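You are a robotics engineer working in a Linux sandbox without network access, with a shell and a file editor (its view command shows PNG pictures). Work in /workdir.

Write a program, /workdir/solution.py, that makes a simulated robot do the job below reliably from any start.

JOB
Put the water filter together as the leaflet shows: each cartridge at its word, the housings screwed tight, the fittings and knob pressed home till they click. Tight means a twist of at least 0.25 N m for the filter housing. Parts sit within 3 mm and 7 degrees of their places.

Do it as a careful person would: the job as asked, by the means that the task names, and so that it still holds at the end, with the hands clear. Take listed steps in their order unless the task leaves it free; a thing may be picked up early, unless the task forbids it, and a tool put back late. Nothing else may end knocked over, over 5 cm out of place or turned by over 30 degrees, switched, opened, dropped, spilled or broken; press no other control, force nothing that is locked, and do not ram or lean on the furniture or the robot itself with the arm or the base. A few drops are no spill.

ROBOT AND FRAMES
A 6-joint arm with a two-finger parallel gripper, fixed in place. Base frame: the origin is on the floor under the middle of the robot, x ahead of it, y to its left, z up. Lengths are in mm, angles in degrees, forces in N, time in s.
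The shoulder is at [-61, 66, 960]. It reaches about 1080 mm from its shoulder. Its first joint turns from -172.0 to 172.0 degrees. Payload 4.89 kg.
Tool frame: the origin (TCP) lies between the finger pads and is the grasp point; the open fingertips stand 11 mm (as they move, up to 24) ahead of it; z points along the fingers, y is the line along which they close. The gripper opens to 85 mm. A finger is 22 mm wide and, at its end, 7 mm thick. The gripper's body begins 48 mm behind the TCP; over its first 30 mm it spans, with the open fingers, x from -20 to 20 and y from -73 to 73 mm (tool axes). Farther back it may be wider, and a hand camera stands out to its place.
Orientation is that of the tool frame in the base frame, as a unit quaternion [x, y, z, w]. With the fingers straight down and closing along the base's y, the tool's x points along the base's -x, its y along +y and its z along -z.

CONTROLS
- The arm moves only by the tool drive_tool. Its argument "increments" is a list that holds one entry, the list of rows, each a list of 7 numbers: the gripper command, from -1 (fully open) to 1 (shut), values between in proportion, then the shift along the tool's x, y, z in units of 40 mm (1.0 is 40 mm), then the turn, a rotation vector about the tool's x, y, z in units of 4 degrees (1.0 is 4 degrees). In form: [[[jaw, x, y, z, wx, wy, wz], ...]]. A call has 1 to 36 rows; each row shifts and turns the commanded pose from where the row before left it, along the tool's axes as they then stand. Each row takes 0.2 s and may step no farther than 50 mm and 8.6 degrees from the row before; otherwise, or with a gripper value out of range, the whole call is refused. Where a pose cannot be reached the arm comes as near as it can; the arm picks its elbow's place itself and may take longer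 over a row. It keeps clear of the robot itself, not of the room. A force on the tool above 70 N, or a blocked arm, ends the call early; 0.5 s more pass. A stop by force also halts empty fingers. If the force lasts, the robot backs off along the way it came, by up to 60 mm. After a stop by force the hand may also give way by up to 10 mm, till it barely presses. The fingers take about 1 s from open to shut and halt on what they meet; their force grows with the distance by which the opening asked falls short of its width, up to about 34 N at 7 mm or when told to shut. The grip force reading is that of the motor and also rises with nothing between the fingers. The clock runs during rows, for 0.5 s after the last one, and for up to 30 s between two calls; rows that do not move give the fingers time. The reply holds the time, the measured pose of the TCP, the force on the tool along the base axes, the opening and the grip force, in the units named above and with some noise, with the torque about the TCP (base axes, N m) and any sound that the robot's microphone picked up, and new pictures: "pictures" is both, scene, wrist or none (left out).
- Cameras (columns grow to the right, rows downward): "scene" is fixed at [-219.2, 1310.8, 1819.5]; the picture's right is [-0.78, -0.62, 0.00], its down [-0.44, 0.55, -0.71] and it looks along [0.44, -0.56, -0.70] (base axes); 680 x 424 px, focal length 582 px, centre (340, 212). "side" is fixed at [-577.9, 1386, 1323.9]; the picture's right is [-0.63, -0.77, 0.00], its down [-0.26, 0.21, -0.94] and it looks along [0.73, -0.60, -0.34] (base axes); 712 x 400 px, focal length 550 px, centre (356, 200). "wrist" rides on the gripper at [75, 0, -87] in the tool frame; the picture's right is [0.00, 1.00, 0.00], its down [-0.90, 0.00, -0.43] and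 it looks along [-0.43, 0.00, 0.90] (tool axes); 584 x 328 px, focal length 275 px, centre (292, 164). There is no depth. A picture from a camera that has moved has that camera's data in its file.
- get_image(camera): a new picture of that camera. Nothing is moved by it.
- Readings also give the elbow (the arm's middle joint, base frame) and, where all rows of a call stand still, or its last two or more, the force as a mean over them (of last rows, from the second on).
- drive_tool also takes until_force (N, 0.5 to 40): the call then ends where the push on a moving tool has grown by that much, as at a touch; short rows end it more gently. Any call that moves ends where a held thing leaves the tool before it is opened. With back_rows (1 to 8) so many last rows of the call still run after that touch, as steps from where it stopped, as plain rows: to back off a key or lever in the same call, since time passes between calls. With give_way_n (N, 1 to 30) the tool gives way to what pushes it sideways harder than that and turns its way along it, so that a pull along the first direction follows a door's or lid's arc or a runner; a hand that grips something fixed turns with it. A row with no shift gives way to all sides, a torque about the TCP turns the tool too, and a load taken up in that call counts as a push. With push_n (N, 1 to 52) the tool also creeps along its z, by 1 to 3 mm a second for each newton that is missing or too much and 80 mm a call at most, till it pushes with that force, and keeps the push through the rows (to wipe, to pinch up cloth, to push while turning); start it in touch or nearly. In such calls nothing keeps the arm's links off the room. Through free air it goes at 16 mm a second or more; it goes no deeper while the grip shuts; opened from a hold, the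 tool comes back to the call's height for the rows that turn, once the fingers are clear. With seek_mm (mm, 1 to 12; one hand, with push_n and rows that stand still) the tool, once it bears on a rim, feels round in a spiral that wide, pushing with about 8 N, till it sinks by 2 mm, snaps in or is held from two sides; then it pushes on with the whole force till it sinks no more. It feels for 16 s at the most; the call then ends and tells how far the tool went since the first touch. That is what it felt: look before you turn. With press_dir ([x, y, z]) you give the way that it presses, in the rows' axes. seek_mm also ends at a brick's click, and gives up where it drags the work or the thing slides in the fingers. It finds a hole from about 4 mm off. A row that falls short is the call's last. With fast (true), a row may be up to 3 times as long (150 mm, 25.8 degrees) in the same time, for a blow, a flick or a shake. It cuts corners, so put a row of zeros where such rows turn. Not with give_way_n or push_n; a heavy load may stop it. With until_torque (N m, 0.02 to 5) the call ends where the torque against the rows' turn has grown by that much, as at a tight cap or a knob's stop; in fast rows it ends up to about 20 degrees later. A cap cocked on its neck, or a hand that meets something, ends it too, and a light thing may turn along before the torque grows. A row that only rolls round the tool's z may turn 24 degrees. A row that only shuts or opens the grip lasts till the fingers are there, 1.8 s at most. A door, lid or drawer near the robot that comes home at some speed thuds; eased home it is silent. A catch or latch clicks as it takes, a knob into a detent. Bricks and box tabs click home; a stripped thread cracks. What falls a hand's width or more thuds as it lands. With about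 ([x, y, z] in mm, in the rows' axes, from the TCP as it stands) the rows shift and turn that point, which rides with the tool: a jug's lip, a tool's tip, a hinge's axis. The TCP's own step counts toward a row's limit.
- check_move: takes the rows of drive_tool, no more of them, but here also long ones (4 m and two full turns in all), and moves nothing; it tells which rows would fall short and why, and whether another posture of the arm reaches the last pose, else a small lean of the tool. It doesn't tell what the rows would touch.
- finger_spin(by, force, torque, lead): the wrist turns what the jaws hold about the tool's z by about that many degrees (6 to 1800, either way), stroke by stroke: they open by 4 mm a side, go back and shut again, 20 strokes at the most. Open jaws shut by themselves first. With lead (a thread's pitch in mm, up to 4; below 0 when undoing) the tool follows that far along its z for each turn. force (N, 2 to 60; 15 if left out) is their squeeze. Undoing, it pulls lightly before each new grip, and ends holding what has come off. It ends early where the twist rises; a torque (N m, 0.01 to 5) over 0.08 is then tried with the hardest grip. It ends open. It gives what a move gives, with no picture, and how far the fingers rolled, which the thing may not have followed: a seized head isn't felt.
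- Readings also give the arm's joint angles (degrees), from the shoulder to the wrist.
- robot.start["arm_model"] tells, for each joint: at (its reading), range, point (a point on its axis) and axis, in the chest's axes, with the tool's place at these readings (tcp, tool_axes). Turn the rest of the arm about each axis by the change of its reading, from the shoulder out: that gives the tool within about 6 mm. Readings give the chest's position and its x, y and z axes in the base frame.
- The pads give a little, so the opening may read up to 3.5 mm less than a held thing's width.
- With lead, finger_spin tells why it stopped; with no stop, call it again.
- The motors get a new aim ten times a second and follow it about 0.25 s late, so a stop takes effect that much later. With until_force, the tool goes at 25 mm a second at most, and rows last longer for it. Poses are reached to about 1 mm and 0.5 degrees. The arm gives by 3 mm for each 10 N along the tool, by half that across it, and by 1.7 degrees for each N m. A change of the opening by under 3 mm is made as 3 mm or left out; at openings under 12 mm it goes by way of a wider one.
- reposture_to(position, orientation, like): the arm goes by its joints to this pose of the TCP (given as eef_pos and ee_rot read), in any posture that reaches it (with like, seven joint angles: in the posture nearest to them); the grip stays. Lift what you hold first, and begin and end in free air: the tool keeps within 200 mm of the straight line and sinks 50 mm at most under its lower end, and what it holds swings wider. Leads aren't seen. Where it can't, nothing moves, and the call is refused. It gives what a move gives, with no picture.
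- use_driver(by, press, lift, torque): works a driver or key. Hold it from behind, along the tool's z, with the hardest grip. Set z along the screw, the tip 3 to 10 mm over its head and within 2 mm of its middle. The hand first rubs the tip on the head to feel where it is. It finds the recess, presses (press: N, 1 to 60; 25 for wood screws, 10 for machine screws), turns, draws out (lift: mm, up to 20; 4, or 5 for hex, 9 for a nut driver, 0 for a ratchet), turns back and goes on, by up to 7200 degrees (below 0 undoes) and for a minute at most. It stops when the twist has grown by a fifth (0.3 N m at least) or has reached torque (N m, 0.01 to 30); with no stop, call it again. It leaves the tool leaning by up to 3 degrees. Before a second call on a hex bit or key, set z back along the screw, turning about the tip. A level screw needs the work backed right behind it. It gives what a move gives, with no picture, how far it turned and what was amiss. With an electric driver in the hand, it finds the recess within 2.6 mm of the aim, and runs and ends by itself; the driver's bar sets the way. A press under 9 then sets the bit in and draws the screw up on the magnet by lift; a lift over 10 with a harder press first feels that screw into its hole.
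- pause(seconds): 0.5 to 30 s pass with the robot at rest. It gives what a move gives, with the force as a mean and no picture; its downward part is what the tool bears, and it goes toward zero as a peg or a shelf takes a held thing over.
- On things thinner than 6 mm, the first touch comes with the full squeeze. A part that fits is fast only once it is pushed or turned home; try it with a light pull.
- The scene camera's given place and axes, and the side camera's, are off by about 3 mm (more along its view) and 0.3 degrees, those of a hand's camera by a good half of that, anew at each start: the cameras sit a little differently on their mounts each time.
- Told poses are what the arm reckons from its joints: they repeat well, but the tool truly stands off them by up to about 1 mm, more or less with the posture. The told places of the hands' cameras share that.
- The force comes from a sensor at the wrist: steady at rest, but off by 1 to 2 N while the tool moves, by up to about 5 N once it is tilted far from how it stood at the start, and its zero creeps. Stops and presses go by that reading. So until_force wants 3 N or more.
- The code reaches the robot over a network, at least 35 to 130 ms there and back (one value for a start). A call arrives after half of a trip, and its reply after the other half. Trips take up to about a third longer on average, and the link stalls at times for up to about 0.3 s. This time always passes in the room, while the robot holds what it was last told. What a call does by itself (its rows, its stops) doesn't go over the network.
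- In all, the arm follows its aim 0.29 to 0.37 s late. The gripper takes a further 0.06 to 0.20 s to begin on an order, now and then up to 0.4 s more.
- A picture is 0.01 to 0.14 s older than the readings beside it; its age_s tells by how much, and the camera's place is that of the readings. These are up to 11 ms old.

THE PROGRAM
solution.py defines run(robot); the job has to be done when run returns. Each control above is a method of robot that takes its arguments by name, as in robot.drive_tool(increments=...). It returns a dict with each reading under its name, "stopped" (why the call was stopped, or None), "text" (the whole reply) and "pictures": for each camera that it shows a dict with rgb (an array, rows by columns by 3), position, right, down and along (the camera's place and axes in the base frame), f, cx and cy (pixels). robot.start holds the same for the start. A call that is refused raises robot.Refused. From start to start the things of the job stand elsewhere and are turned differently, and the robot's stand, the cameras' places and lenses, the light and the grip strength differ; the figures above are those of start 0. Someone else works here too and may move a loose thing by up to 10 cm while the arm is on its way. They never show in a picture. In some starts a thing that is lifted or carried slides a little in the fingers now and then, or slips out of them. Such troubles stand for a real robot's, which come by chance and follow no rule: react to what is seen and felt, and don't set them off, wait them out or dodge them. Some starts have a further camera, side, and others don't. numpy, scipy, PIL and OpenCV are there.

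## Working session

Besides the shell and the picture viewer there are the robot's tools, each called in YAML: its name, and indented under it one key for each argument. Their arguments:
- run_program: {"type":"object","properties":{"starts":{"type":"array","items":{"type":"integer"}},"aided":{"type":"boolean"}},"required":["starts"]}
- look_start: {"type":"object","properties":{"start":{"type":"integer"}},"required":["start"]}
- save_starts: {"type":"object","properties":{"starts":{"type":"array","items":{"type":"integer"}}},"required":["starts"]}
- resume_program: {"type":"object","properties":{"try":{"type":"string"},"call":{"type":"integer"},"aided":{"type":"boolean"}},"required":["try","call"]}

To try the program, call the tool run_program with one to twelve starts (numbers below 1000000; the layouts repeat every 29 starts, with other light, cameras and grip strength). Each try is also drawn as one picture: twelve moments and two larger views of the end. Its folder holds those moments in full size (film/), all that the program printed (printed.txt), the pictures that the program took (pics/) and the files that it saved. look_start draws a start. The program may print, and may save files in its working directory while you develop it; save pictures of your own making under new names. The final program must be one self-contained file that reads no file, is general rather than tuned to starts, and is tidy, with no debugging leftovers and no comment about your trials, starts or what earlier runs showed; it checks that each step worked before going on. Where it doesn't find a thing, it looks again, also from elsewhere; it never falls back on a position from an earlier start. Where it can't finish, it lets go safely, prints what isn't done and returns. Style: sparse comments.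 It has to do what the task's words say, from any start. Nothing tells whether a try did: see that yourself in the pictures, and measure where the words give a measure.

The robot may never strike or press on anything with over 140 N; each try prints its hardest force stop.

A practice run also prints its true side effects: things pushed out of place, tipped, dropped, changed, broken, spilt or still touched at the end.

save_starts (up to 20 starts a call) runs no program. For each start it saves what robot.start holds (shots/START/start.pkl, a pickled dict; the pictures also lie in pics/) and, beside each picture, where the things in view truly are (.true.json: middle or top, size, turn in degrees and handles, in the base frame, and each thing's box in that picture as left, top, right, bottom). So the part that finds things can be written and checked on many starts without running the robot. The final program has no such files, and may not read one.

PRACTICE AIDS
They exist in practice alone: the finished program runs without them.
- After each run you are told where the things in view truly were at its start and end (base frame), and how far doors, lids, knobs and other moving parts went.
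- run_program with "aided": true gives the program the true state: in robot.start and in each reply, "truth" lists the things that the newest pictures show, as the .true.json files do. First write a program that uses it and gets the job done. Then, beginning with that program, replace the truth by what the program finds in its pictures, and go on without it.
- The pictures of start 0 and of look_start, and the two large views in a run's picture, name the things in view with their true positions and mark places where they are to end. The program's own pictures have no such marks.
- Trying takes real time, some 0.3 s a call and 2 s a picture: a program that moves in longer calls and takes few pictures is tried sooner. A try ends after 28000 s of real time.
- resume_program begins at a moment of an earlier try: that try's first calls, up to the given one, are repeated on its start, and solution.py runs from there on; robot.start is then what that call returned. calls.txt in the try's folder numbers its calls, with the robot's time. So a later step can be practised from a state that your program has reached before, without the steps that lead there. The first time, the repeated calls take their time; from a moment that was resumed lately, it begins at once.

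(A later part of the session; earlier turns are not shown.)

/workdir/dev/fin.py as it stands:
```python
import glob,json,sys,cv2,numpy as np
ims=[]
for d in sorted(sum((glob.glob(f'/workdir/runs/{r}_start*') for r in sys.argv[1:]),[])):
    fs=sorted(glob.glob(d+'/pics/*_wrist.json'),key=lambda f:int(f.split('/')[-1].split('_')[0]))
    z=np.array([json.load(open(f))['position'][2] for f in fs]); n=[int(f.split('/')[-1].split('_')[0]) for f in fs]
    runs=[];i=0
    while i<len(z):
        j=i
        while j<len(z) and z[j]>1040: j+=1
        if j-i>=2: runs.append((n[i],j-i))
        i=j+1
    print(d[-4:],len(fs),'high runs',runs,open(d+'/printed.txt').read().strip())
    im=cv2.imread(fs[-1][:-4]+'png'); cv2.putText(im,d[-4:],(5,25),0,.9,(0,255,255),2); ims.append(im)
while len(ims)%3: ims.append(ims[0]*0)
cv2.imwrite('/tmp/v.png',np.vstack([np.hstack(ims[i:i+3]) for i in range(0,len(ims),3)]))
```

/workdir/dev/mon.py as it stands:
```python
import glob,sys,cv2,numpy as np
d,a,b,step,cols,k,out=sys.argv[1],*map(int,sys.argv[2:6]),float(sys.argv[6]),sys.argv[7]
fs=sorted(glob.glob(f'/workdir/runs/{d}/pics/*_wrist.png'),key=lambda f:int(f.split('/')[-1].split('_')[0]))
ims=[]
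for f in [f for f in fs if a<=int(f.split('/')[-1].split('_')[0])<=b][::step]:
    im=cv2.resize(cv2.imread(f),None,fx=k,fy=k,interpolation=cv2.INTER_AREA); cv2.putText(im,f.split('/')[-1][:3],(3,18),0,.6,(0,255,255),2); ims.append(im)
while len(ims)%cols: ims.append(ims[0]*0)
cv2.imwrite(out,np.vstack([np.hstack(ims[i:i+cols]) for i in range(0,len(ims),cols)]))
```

run_program:
  starts: [2016,2017,2018,2019]

```text
start 2016: the program ran to its end; ended at 849 s after 301 calls; force stops 0; side effects: none; picture: runs/049_start2016/film.png
truly, at the start (base frame, mm): filter base middle [478.0, 453.0, 767.0], turned -93.0 degrees; housing seal middle [328.0, 559.0, 755.0], turned -97.0 degrees; silt cartridge middle [622.0, 589.0, 783.0], turned -149.0 degrees; housing seal middle [318.0, 472.0, 755.0], turned -97.0 degrees; carbon cartridge middle [399.0, 698.0, 783.0], turned 167.0 degrees; housing seal middle [307.0, 385.0, 755.0], turned -97.0 degrees; mineral cartridge middle [562.0, 676.0, 783.0], turned -127.0 degrees; link tube middle [605.0, 433.0, 763.0], turned 52.0 degrees; link tube middle [714.0, 107.0, 763.0], turned -73.0 degrees; filter housing middle [391.0, 775.0, 768.0], turned -10.0 degrees; filter housing middle [475.0, 747.0, 789.0], turned -90.0 degrees; filter housing middle [680.0, 755.0, 768.0], turned -29.0 degrees; inlet elbow middle [415.0, 45.0, 748.0], turned 147.0 degrees; drain stopper middle [472.0, 108.0, 748.0], turned 169.0 degrees; pressure gauge middle [299.0, 295.0, 758.0], turned 83.0 degrees; filter spout middle [645.0, 242.0, 749.0], turned -141.0 degrees
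truly, at the end (base frame, mm): filter base middle [478.0, 453.0, 767.0], turned -93.0 degrees; housing seal middle [514.0, 537.0, 771.0], turned -94.0 degrees; silt cartridge middle [514.0, 538.0, 811.0], turned -119.0 degrees; housing seal middle [510.0, 452.0, 771.0], turned -79.0 degrees; carbon cartridge middle [510.0, 452.0, 811.0], turned 167.0 degrees; housing seal middle [506.0, 365.0, 771.0], turned -82.0 degrees; mineral cartridge middle [506.0, 366.0, 811.0], turned -112.0 degrees; link tube middle [438.0, 508.0, 791.0], turned -92.0 degrees; link tube middle [433.0, 401.0, 791.0], turned -93.0 degrees; filter housing middle [514.0, 538.0, 823.0], turned 172.0 degrees; filter housing middle [510.0, 452.0, 823.0], turned -99.0 degrees; filter housing middle [506.0, 366.0, 823.0], turned -143.0 degrees; inlet elbow middle [443.0, 593.0, 787.0], turned -94.0 degrees; drain stopper middle [441.0, 555.0, 782.0], turned 103.0 degrees; pressure gauge middle [436.0, 455.0, 786.0], turned -92.0 degrees; filter spout middle [411.0, 325.0, 832.0], turned -92.0 degrees
The water filter is assembled.

start 2017: the program ran to its end; ended at 885 s after 334 calls; force stops 0; side effects: none; picture: runs/049_start2017/film.png
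truly, at the start (base frame, mm): filter base middle [547.0, -457.0, 767.0], turned 180.0 degrees; housing seal middle [625.0, -329.0, 755.0], turned -177.0 degrees; silt cartridge middle [612.0, -595.0, 783.0], turned 106.0 degrees; housing seal middle [537.0, -334.0, 755.0], turned -177.0 degrees; carbon cartridge middle [765.0, -355.0, 783.0], turned 104.0 degrees; housing seal middle [449.0, -338.0, 755.0], turned -177.0 degrees; mineral cartridge middle [751.0, -483.0, 783.0], turned -70.0 degrees; link tube middle [263.0, -307.0, 763.0], turned 26.0 degrees; link tube middle [205.0, -383.0, 763.0], turned 38.0 degrees; filter housing middle [852.0, -325.0, 789.0], turned -165.0 degrees; filter housing middle [856.0, -500.0, 768.0], turned 116.0 degrees; filter housing middle [851.0, -659.0, 768.0], turned -147.0 degrees; inlet elbow middle [260.0, -649.0, 748.0], turned -23.0 degrees; drain stopper middle [515.0, -636.0, 748.0], turned -146.0 degrees; pressure gauge middle [442.0, -574.0, 758.0], turned -143.0 degrees; filter spout middle [186.0, -521.0, 749.0], turned 62.0 degrees
truly, at the end (base frame, mm): filter base middle [547.0, -457.0, 767.0], turned -180.0 degrees; housing seal middle [633.0, -489.0, 771.0], turned -177.0 degrees; silt cartridge middle [633.0, -489.0, 811.0], turned 151.0 degrees; housing seal middle [547.0, -489.0, 771.0], turned 180.0 degrees; carbon cartridge middle [548.0, -489.0, 811.0], turned 74.0 degrees; housing seal middle [461.0, -490.0, 771.0], turned -145.0 degrees; mineral cartridge middle [462.0, -489.0, 811.0], turned -55.0 degrees; link tube middle [602.0, -415.0, 791.0], turned 0.0 degrees; link tube middle [494.0, -415.0, 791.0], turned 0.0 degrees; filter housing middle [633.0, -489.0, 823.0], turned -143.0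 degrees; filter housing middle [547.0, -489.0, 823.0], turned 123.0 degrees; filter housing middle [461.0, -489.0, 823.0], turned -65.0 degrees; inlet elbow middle [686.0, -415.0, 787.0], turned 178.0 degrees; drain stopper middle [647.0, -415.0, 782.0], turned 89.0 degrees; pressure gauge middle [547.0, -415.0, 786.0], turned -180.0 degrees; filter spout middle [417.0, -396.0, 832.0], turned 179.0 degrees
The water filter is assembled.

start 2018: the program ran to its end; ended at 1388 s after 606 calls; force stops 0; side effects: none; picture: runs/049_start2018/film.png
truly, at the start (base frame, mm): filter base middle [441.0, 504.0, 767.0], turned -88.0 degrees; housing seal middle [300.0, 634.0, 755.0], turned -100.0 degrees; silt cartridge middle [519.0, 704.0, 783.0], turned 2.0 degrees; housing seal middle [284.0, 547.0, 755.0], turned -100.0 degrees; carbon cartridge middle [325.0, 716.0, 783.0], turned -7.0 degrees; housing seal middle [268.0, 461.0, 755.0], turned -100.0 degrees; mineral cartridge middle [387.0, 719.0, 783.0], turned 16.0 degrees; link tube middle [527.0, 126.0, 763.0], turned -76.0 degrees; link tube middle [559.0, 336.0, 763.0], turned -178.0 degrees; filter housing middle [314.0, 798.0, 789.0], turned -79.0 degrees; filter housing middle [412.0, 810.0, 789.0], turned -89.0 degrees; filter housing middle [580.0, 871.0, 768.0], turned -27.0 degrees; inlet elbow middle [305.0, 161.0, 748.0], turned -62.0 degrees; drain stopper middle [550.0, 429.0, 748.0], turned 59.0 degrees; pressure gauge middle [567.0, 486.0, 758.0], turned -91.0 degrees; filter spout middle [269.0, 316.0, 756.0], turned -108.0 degrees
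truly, at the end (base frame, mm): filter base middle [441.0, 504.0, 767.0], turned -88.0 degrees; housing seal middle [471.0, 591.0, 771.0], turned -116.0 degrees; silt cartridge middle [471.0, 591.0, 811.0], turned 31.0 degrees; housing seal middle [474.0, 505.0, 771.0], turned -87.0 degrees; carbon cartridge middle [474.0, 506.0, 811.0], turned -22.0 degrees; housing seal middle [476.0, 419.0, 771.0], turned -88.0 degrees; mineral cartridge middle [476.0, 419.0, 811.0], turned 19.0 degrees; link tube middle [401.0, 450.0, 791.0], turned 92.0 degrees; link tube middle [397.0, 557.0, 791.0], turned 92.0 degrees; filter housing middle [470.0, 591.0, 823.0], turned -101.0 degrees; filter housing middle [473.0, 505.0, 823.0], turned -98.0 degrees; filter housing middle [476.0, 419.0, 823.0], turned 12.0 degrees; inlet elbow middle [395.0, 641.0, 787.0], turned -87.0 degrees; drain stopper middle [396.0, 603.0, 782.0], turned -158.0 degrees; pressure gauge middle [399.0, 503.0, 786.0], turned -87.0 degrees; filter spout middle [384.0, 371.0, 832.0], turned -89.0 degrees
The water filter is assembled.

start 2019: the program ran to its end; ended at 811 s after 310 calls; force stops 0; side effects: none; picture: runs/049_start2019/film.png
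truly, at the start (base frame, mm): filter base middle [493.0, -471.0, 767.0], turned 178.0 degrees; housing seal middle [627.0, -303.0, 755.0], turned -174.0 degrees; silt cartridge middle [676.0, -607.0, 783.0], turned -27.0 degrees; housing seal middle [539.0, -312.0, 755.0], turned -174.0 degrees; carbon cartridge middle [691.0, -423.0, 783.0], turned -129.0 degrees; housing seal middle [452.0, -321.0, 755.0], turned -174.0 degrees; mineral cartridge middle [713.0, -526.0, 783.0], turned 43.0 degrees; link tube middle [291.0, -289.0, 763.0], turned -108.0 degrees; link tube middle [229.0, -679.0, 763.0], turned 46.0 degrees; filter housing middle [774.0, -372.0, 789.0], turned -151.0 degrees; filter housing middle [818.0, -478.0, 789.0], turned -170.0 degrees; filter housing middle [779.0, -681.0, 789.0], turned -152.0 degrees; inlet elbow middle [603.0, -587.0, 748.0], turned -62.0 degrees; drain stopper middle [519.0, -616.0, 748.0], turned 110.0 degrees; pressure gauge middle [181.0, -379.0, 758.0], turned 16.0 degrees; filter spout middle [424.0, -606.0, 749.0], turned 122.0 degrees
truly, at the end (base frame, mm): filter base middle [493.0, -470.0, 767.0], turned 178.0 degrees; housing seal middle [405.0, -499.0, 771.0], turned 172.0 degrees; silt cartridge middle [578.0, -505.0, 811.0], turned -13.0 degrees; housing seal middle [578.0, -506.0, 771.0], turned -177.0 degrees; carbon cartridge middle [492.0, -502.0, 811.0], turned -114.0 degrees; housing seal middle [491.0, -503.0, 771.0], turned -160.0 degrees; mineral cartridge middle [406.0, -499.0, 811.0], turned 58.0 degrees; link tube middle [548.0, -430.0, 791.0], turned 177.0 degrees; link tube middle [442.0, -426.0, 791.0], turned -2.0 degrees; filter housing middle [492.0, -502.0, 823.0], turned -156.0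 degrees; filter housing middle [578.0, -506.0, 823.0], turned -179.0 degrees; filter housing middle [406.0, -499.0, 823.0], turned -173.0 degrees; inlet elbow middle [633.0, -434.0, 787.0], turned 178.0 degrees; drain stopper middle [595.0, -432.0, 782.0], turned 76.0 degrees; pressure gauge middle [495.0, -428.0, 786.0], turned 178.0 degrees; filter spout middle [364.0, -404.0, 832.0], turned 179.0 degrees
The water filter is assembled.
```

```bash
cd /workdir/dev; cmp ../solution.py ../runs/049_start2019/solution.py && echo same; python fin.py 049; python mon.py 047_start2012 340 383 1 7 .4 /tmp/a.png; python mon.py 047_start2013 92 109 1 7 .4 /tmp/b.png; python -c "
import cv2,numpy as np
I=[cv2.imread(f) for f in ('/tmp/v.png','/tmp/a.png','/tmp/b.png')]
cv2.imwrite('/tmp/v.png',np.vstack([cv2.resize(i,(1640,int(i.shape[0]*1640/i.shape[1]))) for i in I]))"
```

```text
same
2016 133 high runs [(0, 13), (327, 3), (337, 3), (347, 2)] The water filter is assembled.
2017 158 high runs [(0, 13), (38, 2), (44, 10), (167, 2), (213, 2), (373, 2), (381, 2)] The water filter is assembled.
2018 235 high runs [(0, 13), (152, 2), (199, 8), (494, 10), (652, 2), (660, 2)] The water filter is assembled.
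2019 140 high runs [(0, 12), (93, 2), (347, 2), (356, 2)] The water filter is assembled.
```

View /tmp/v.png

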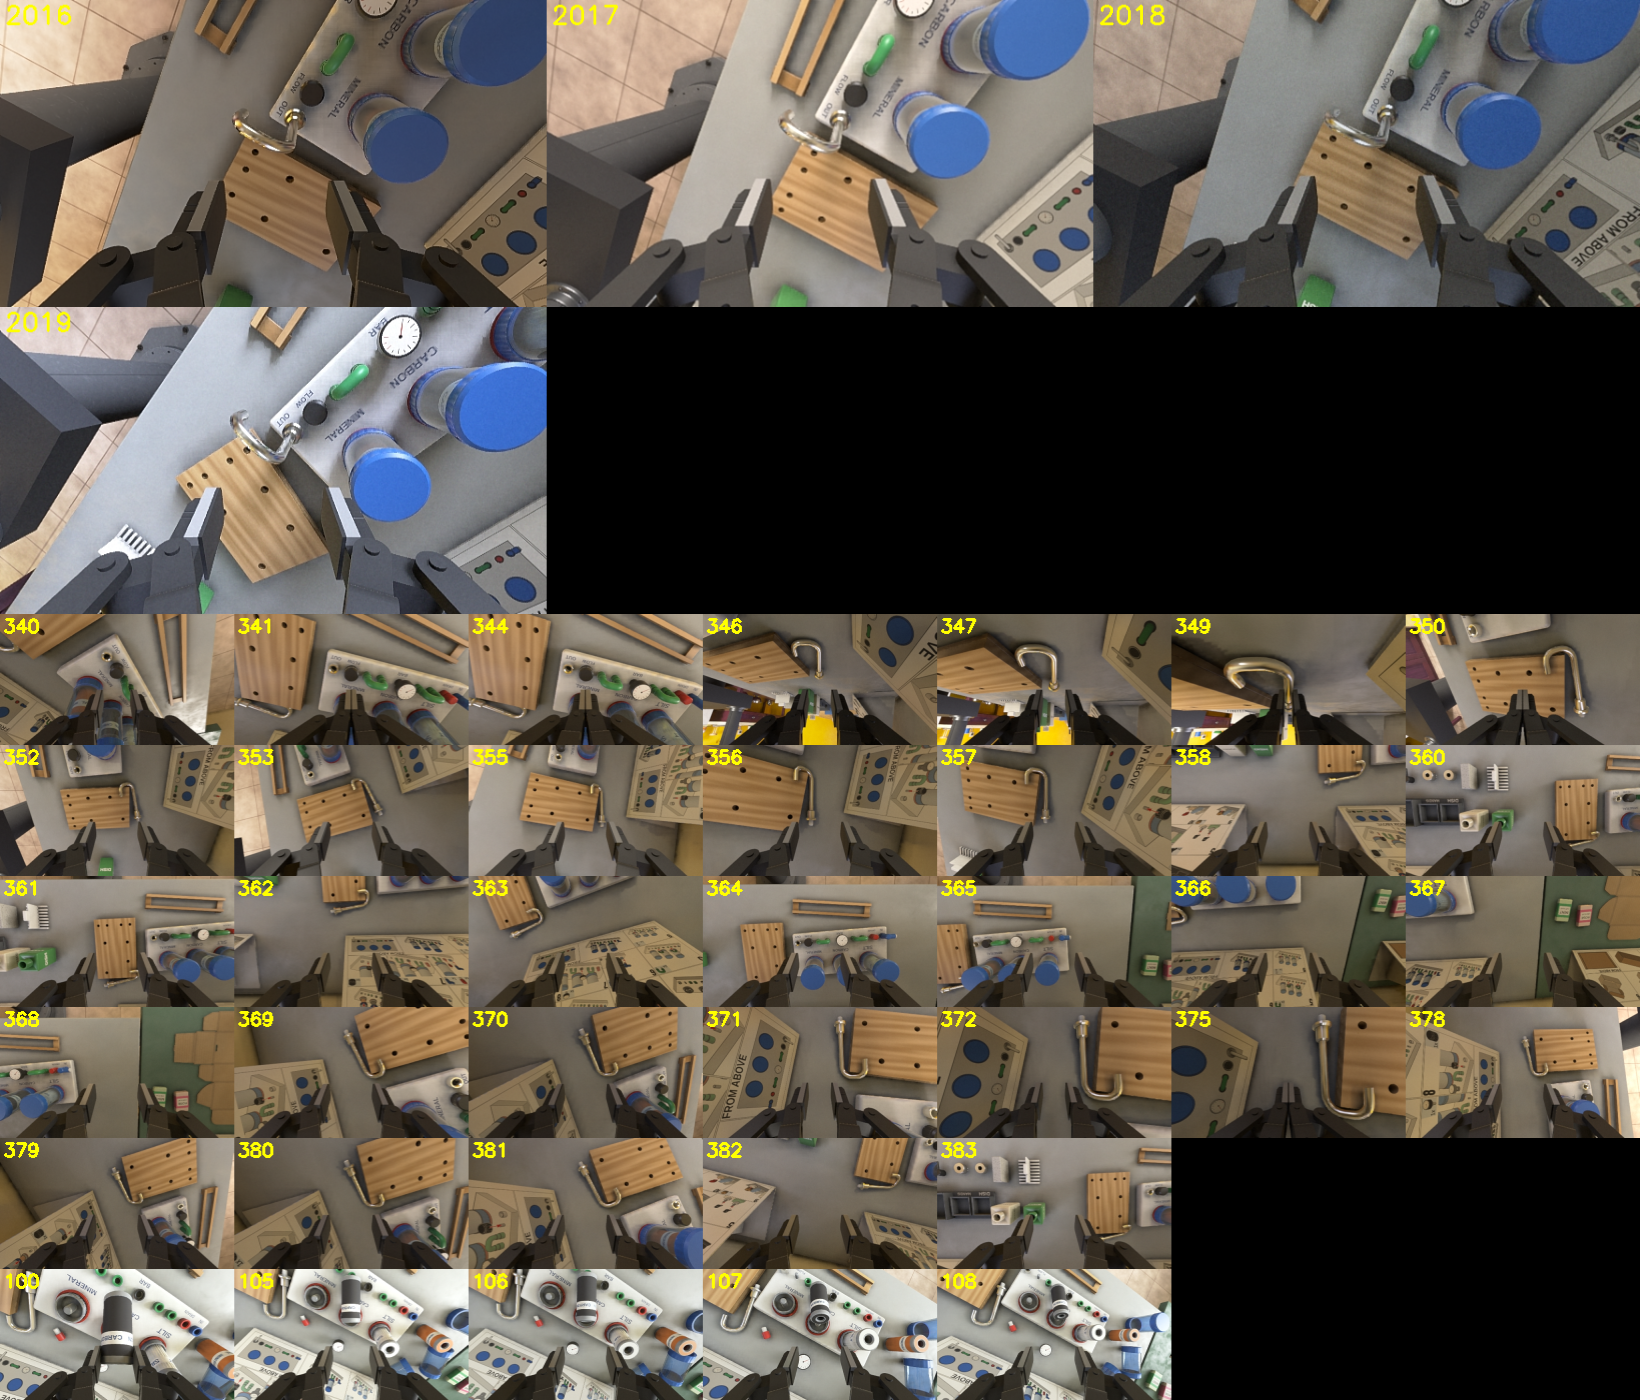

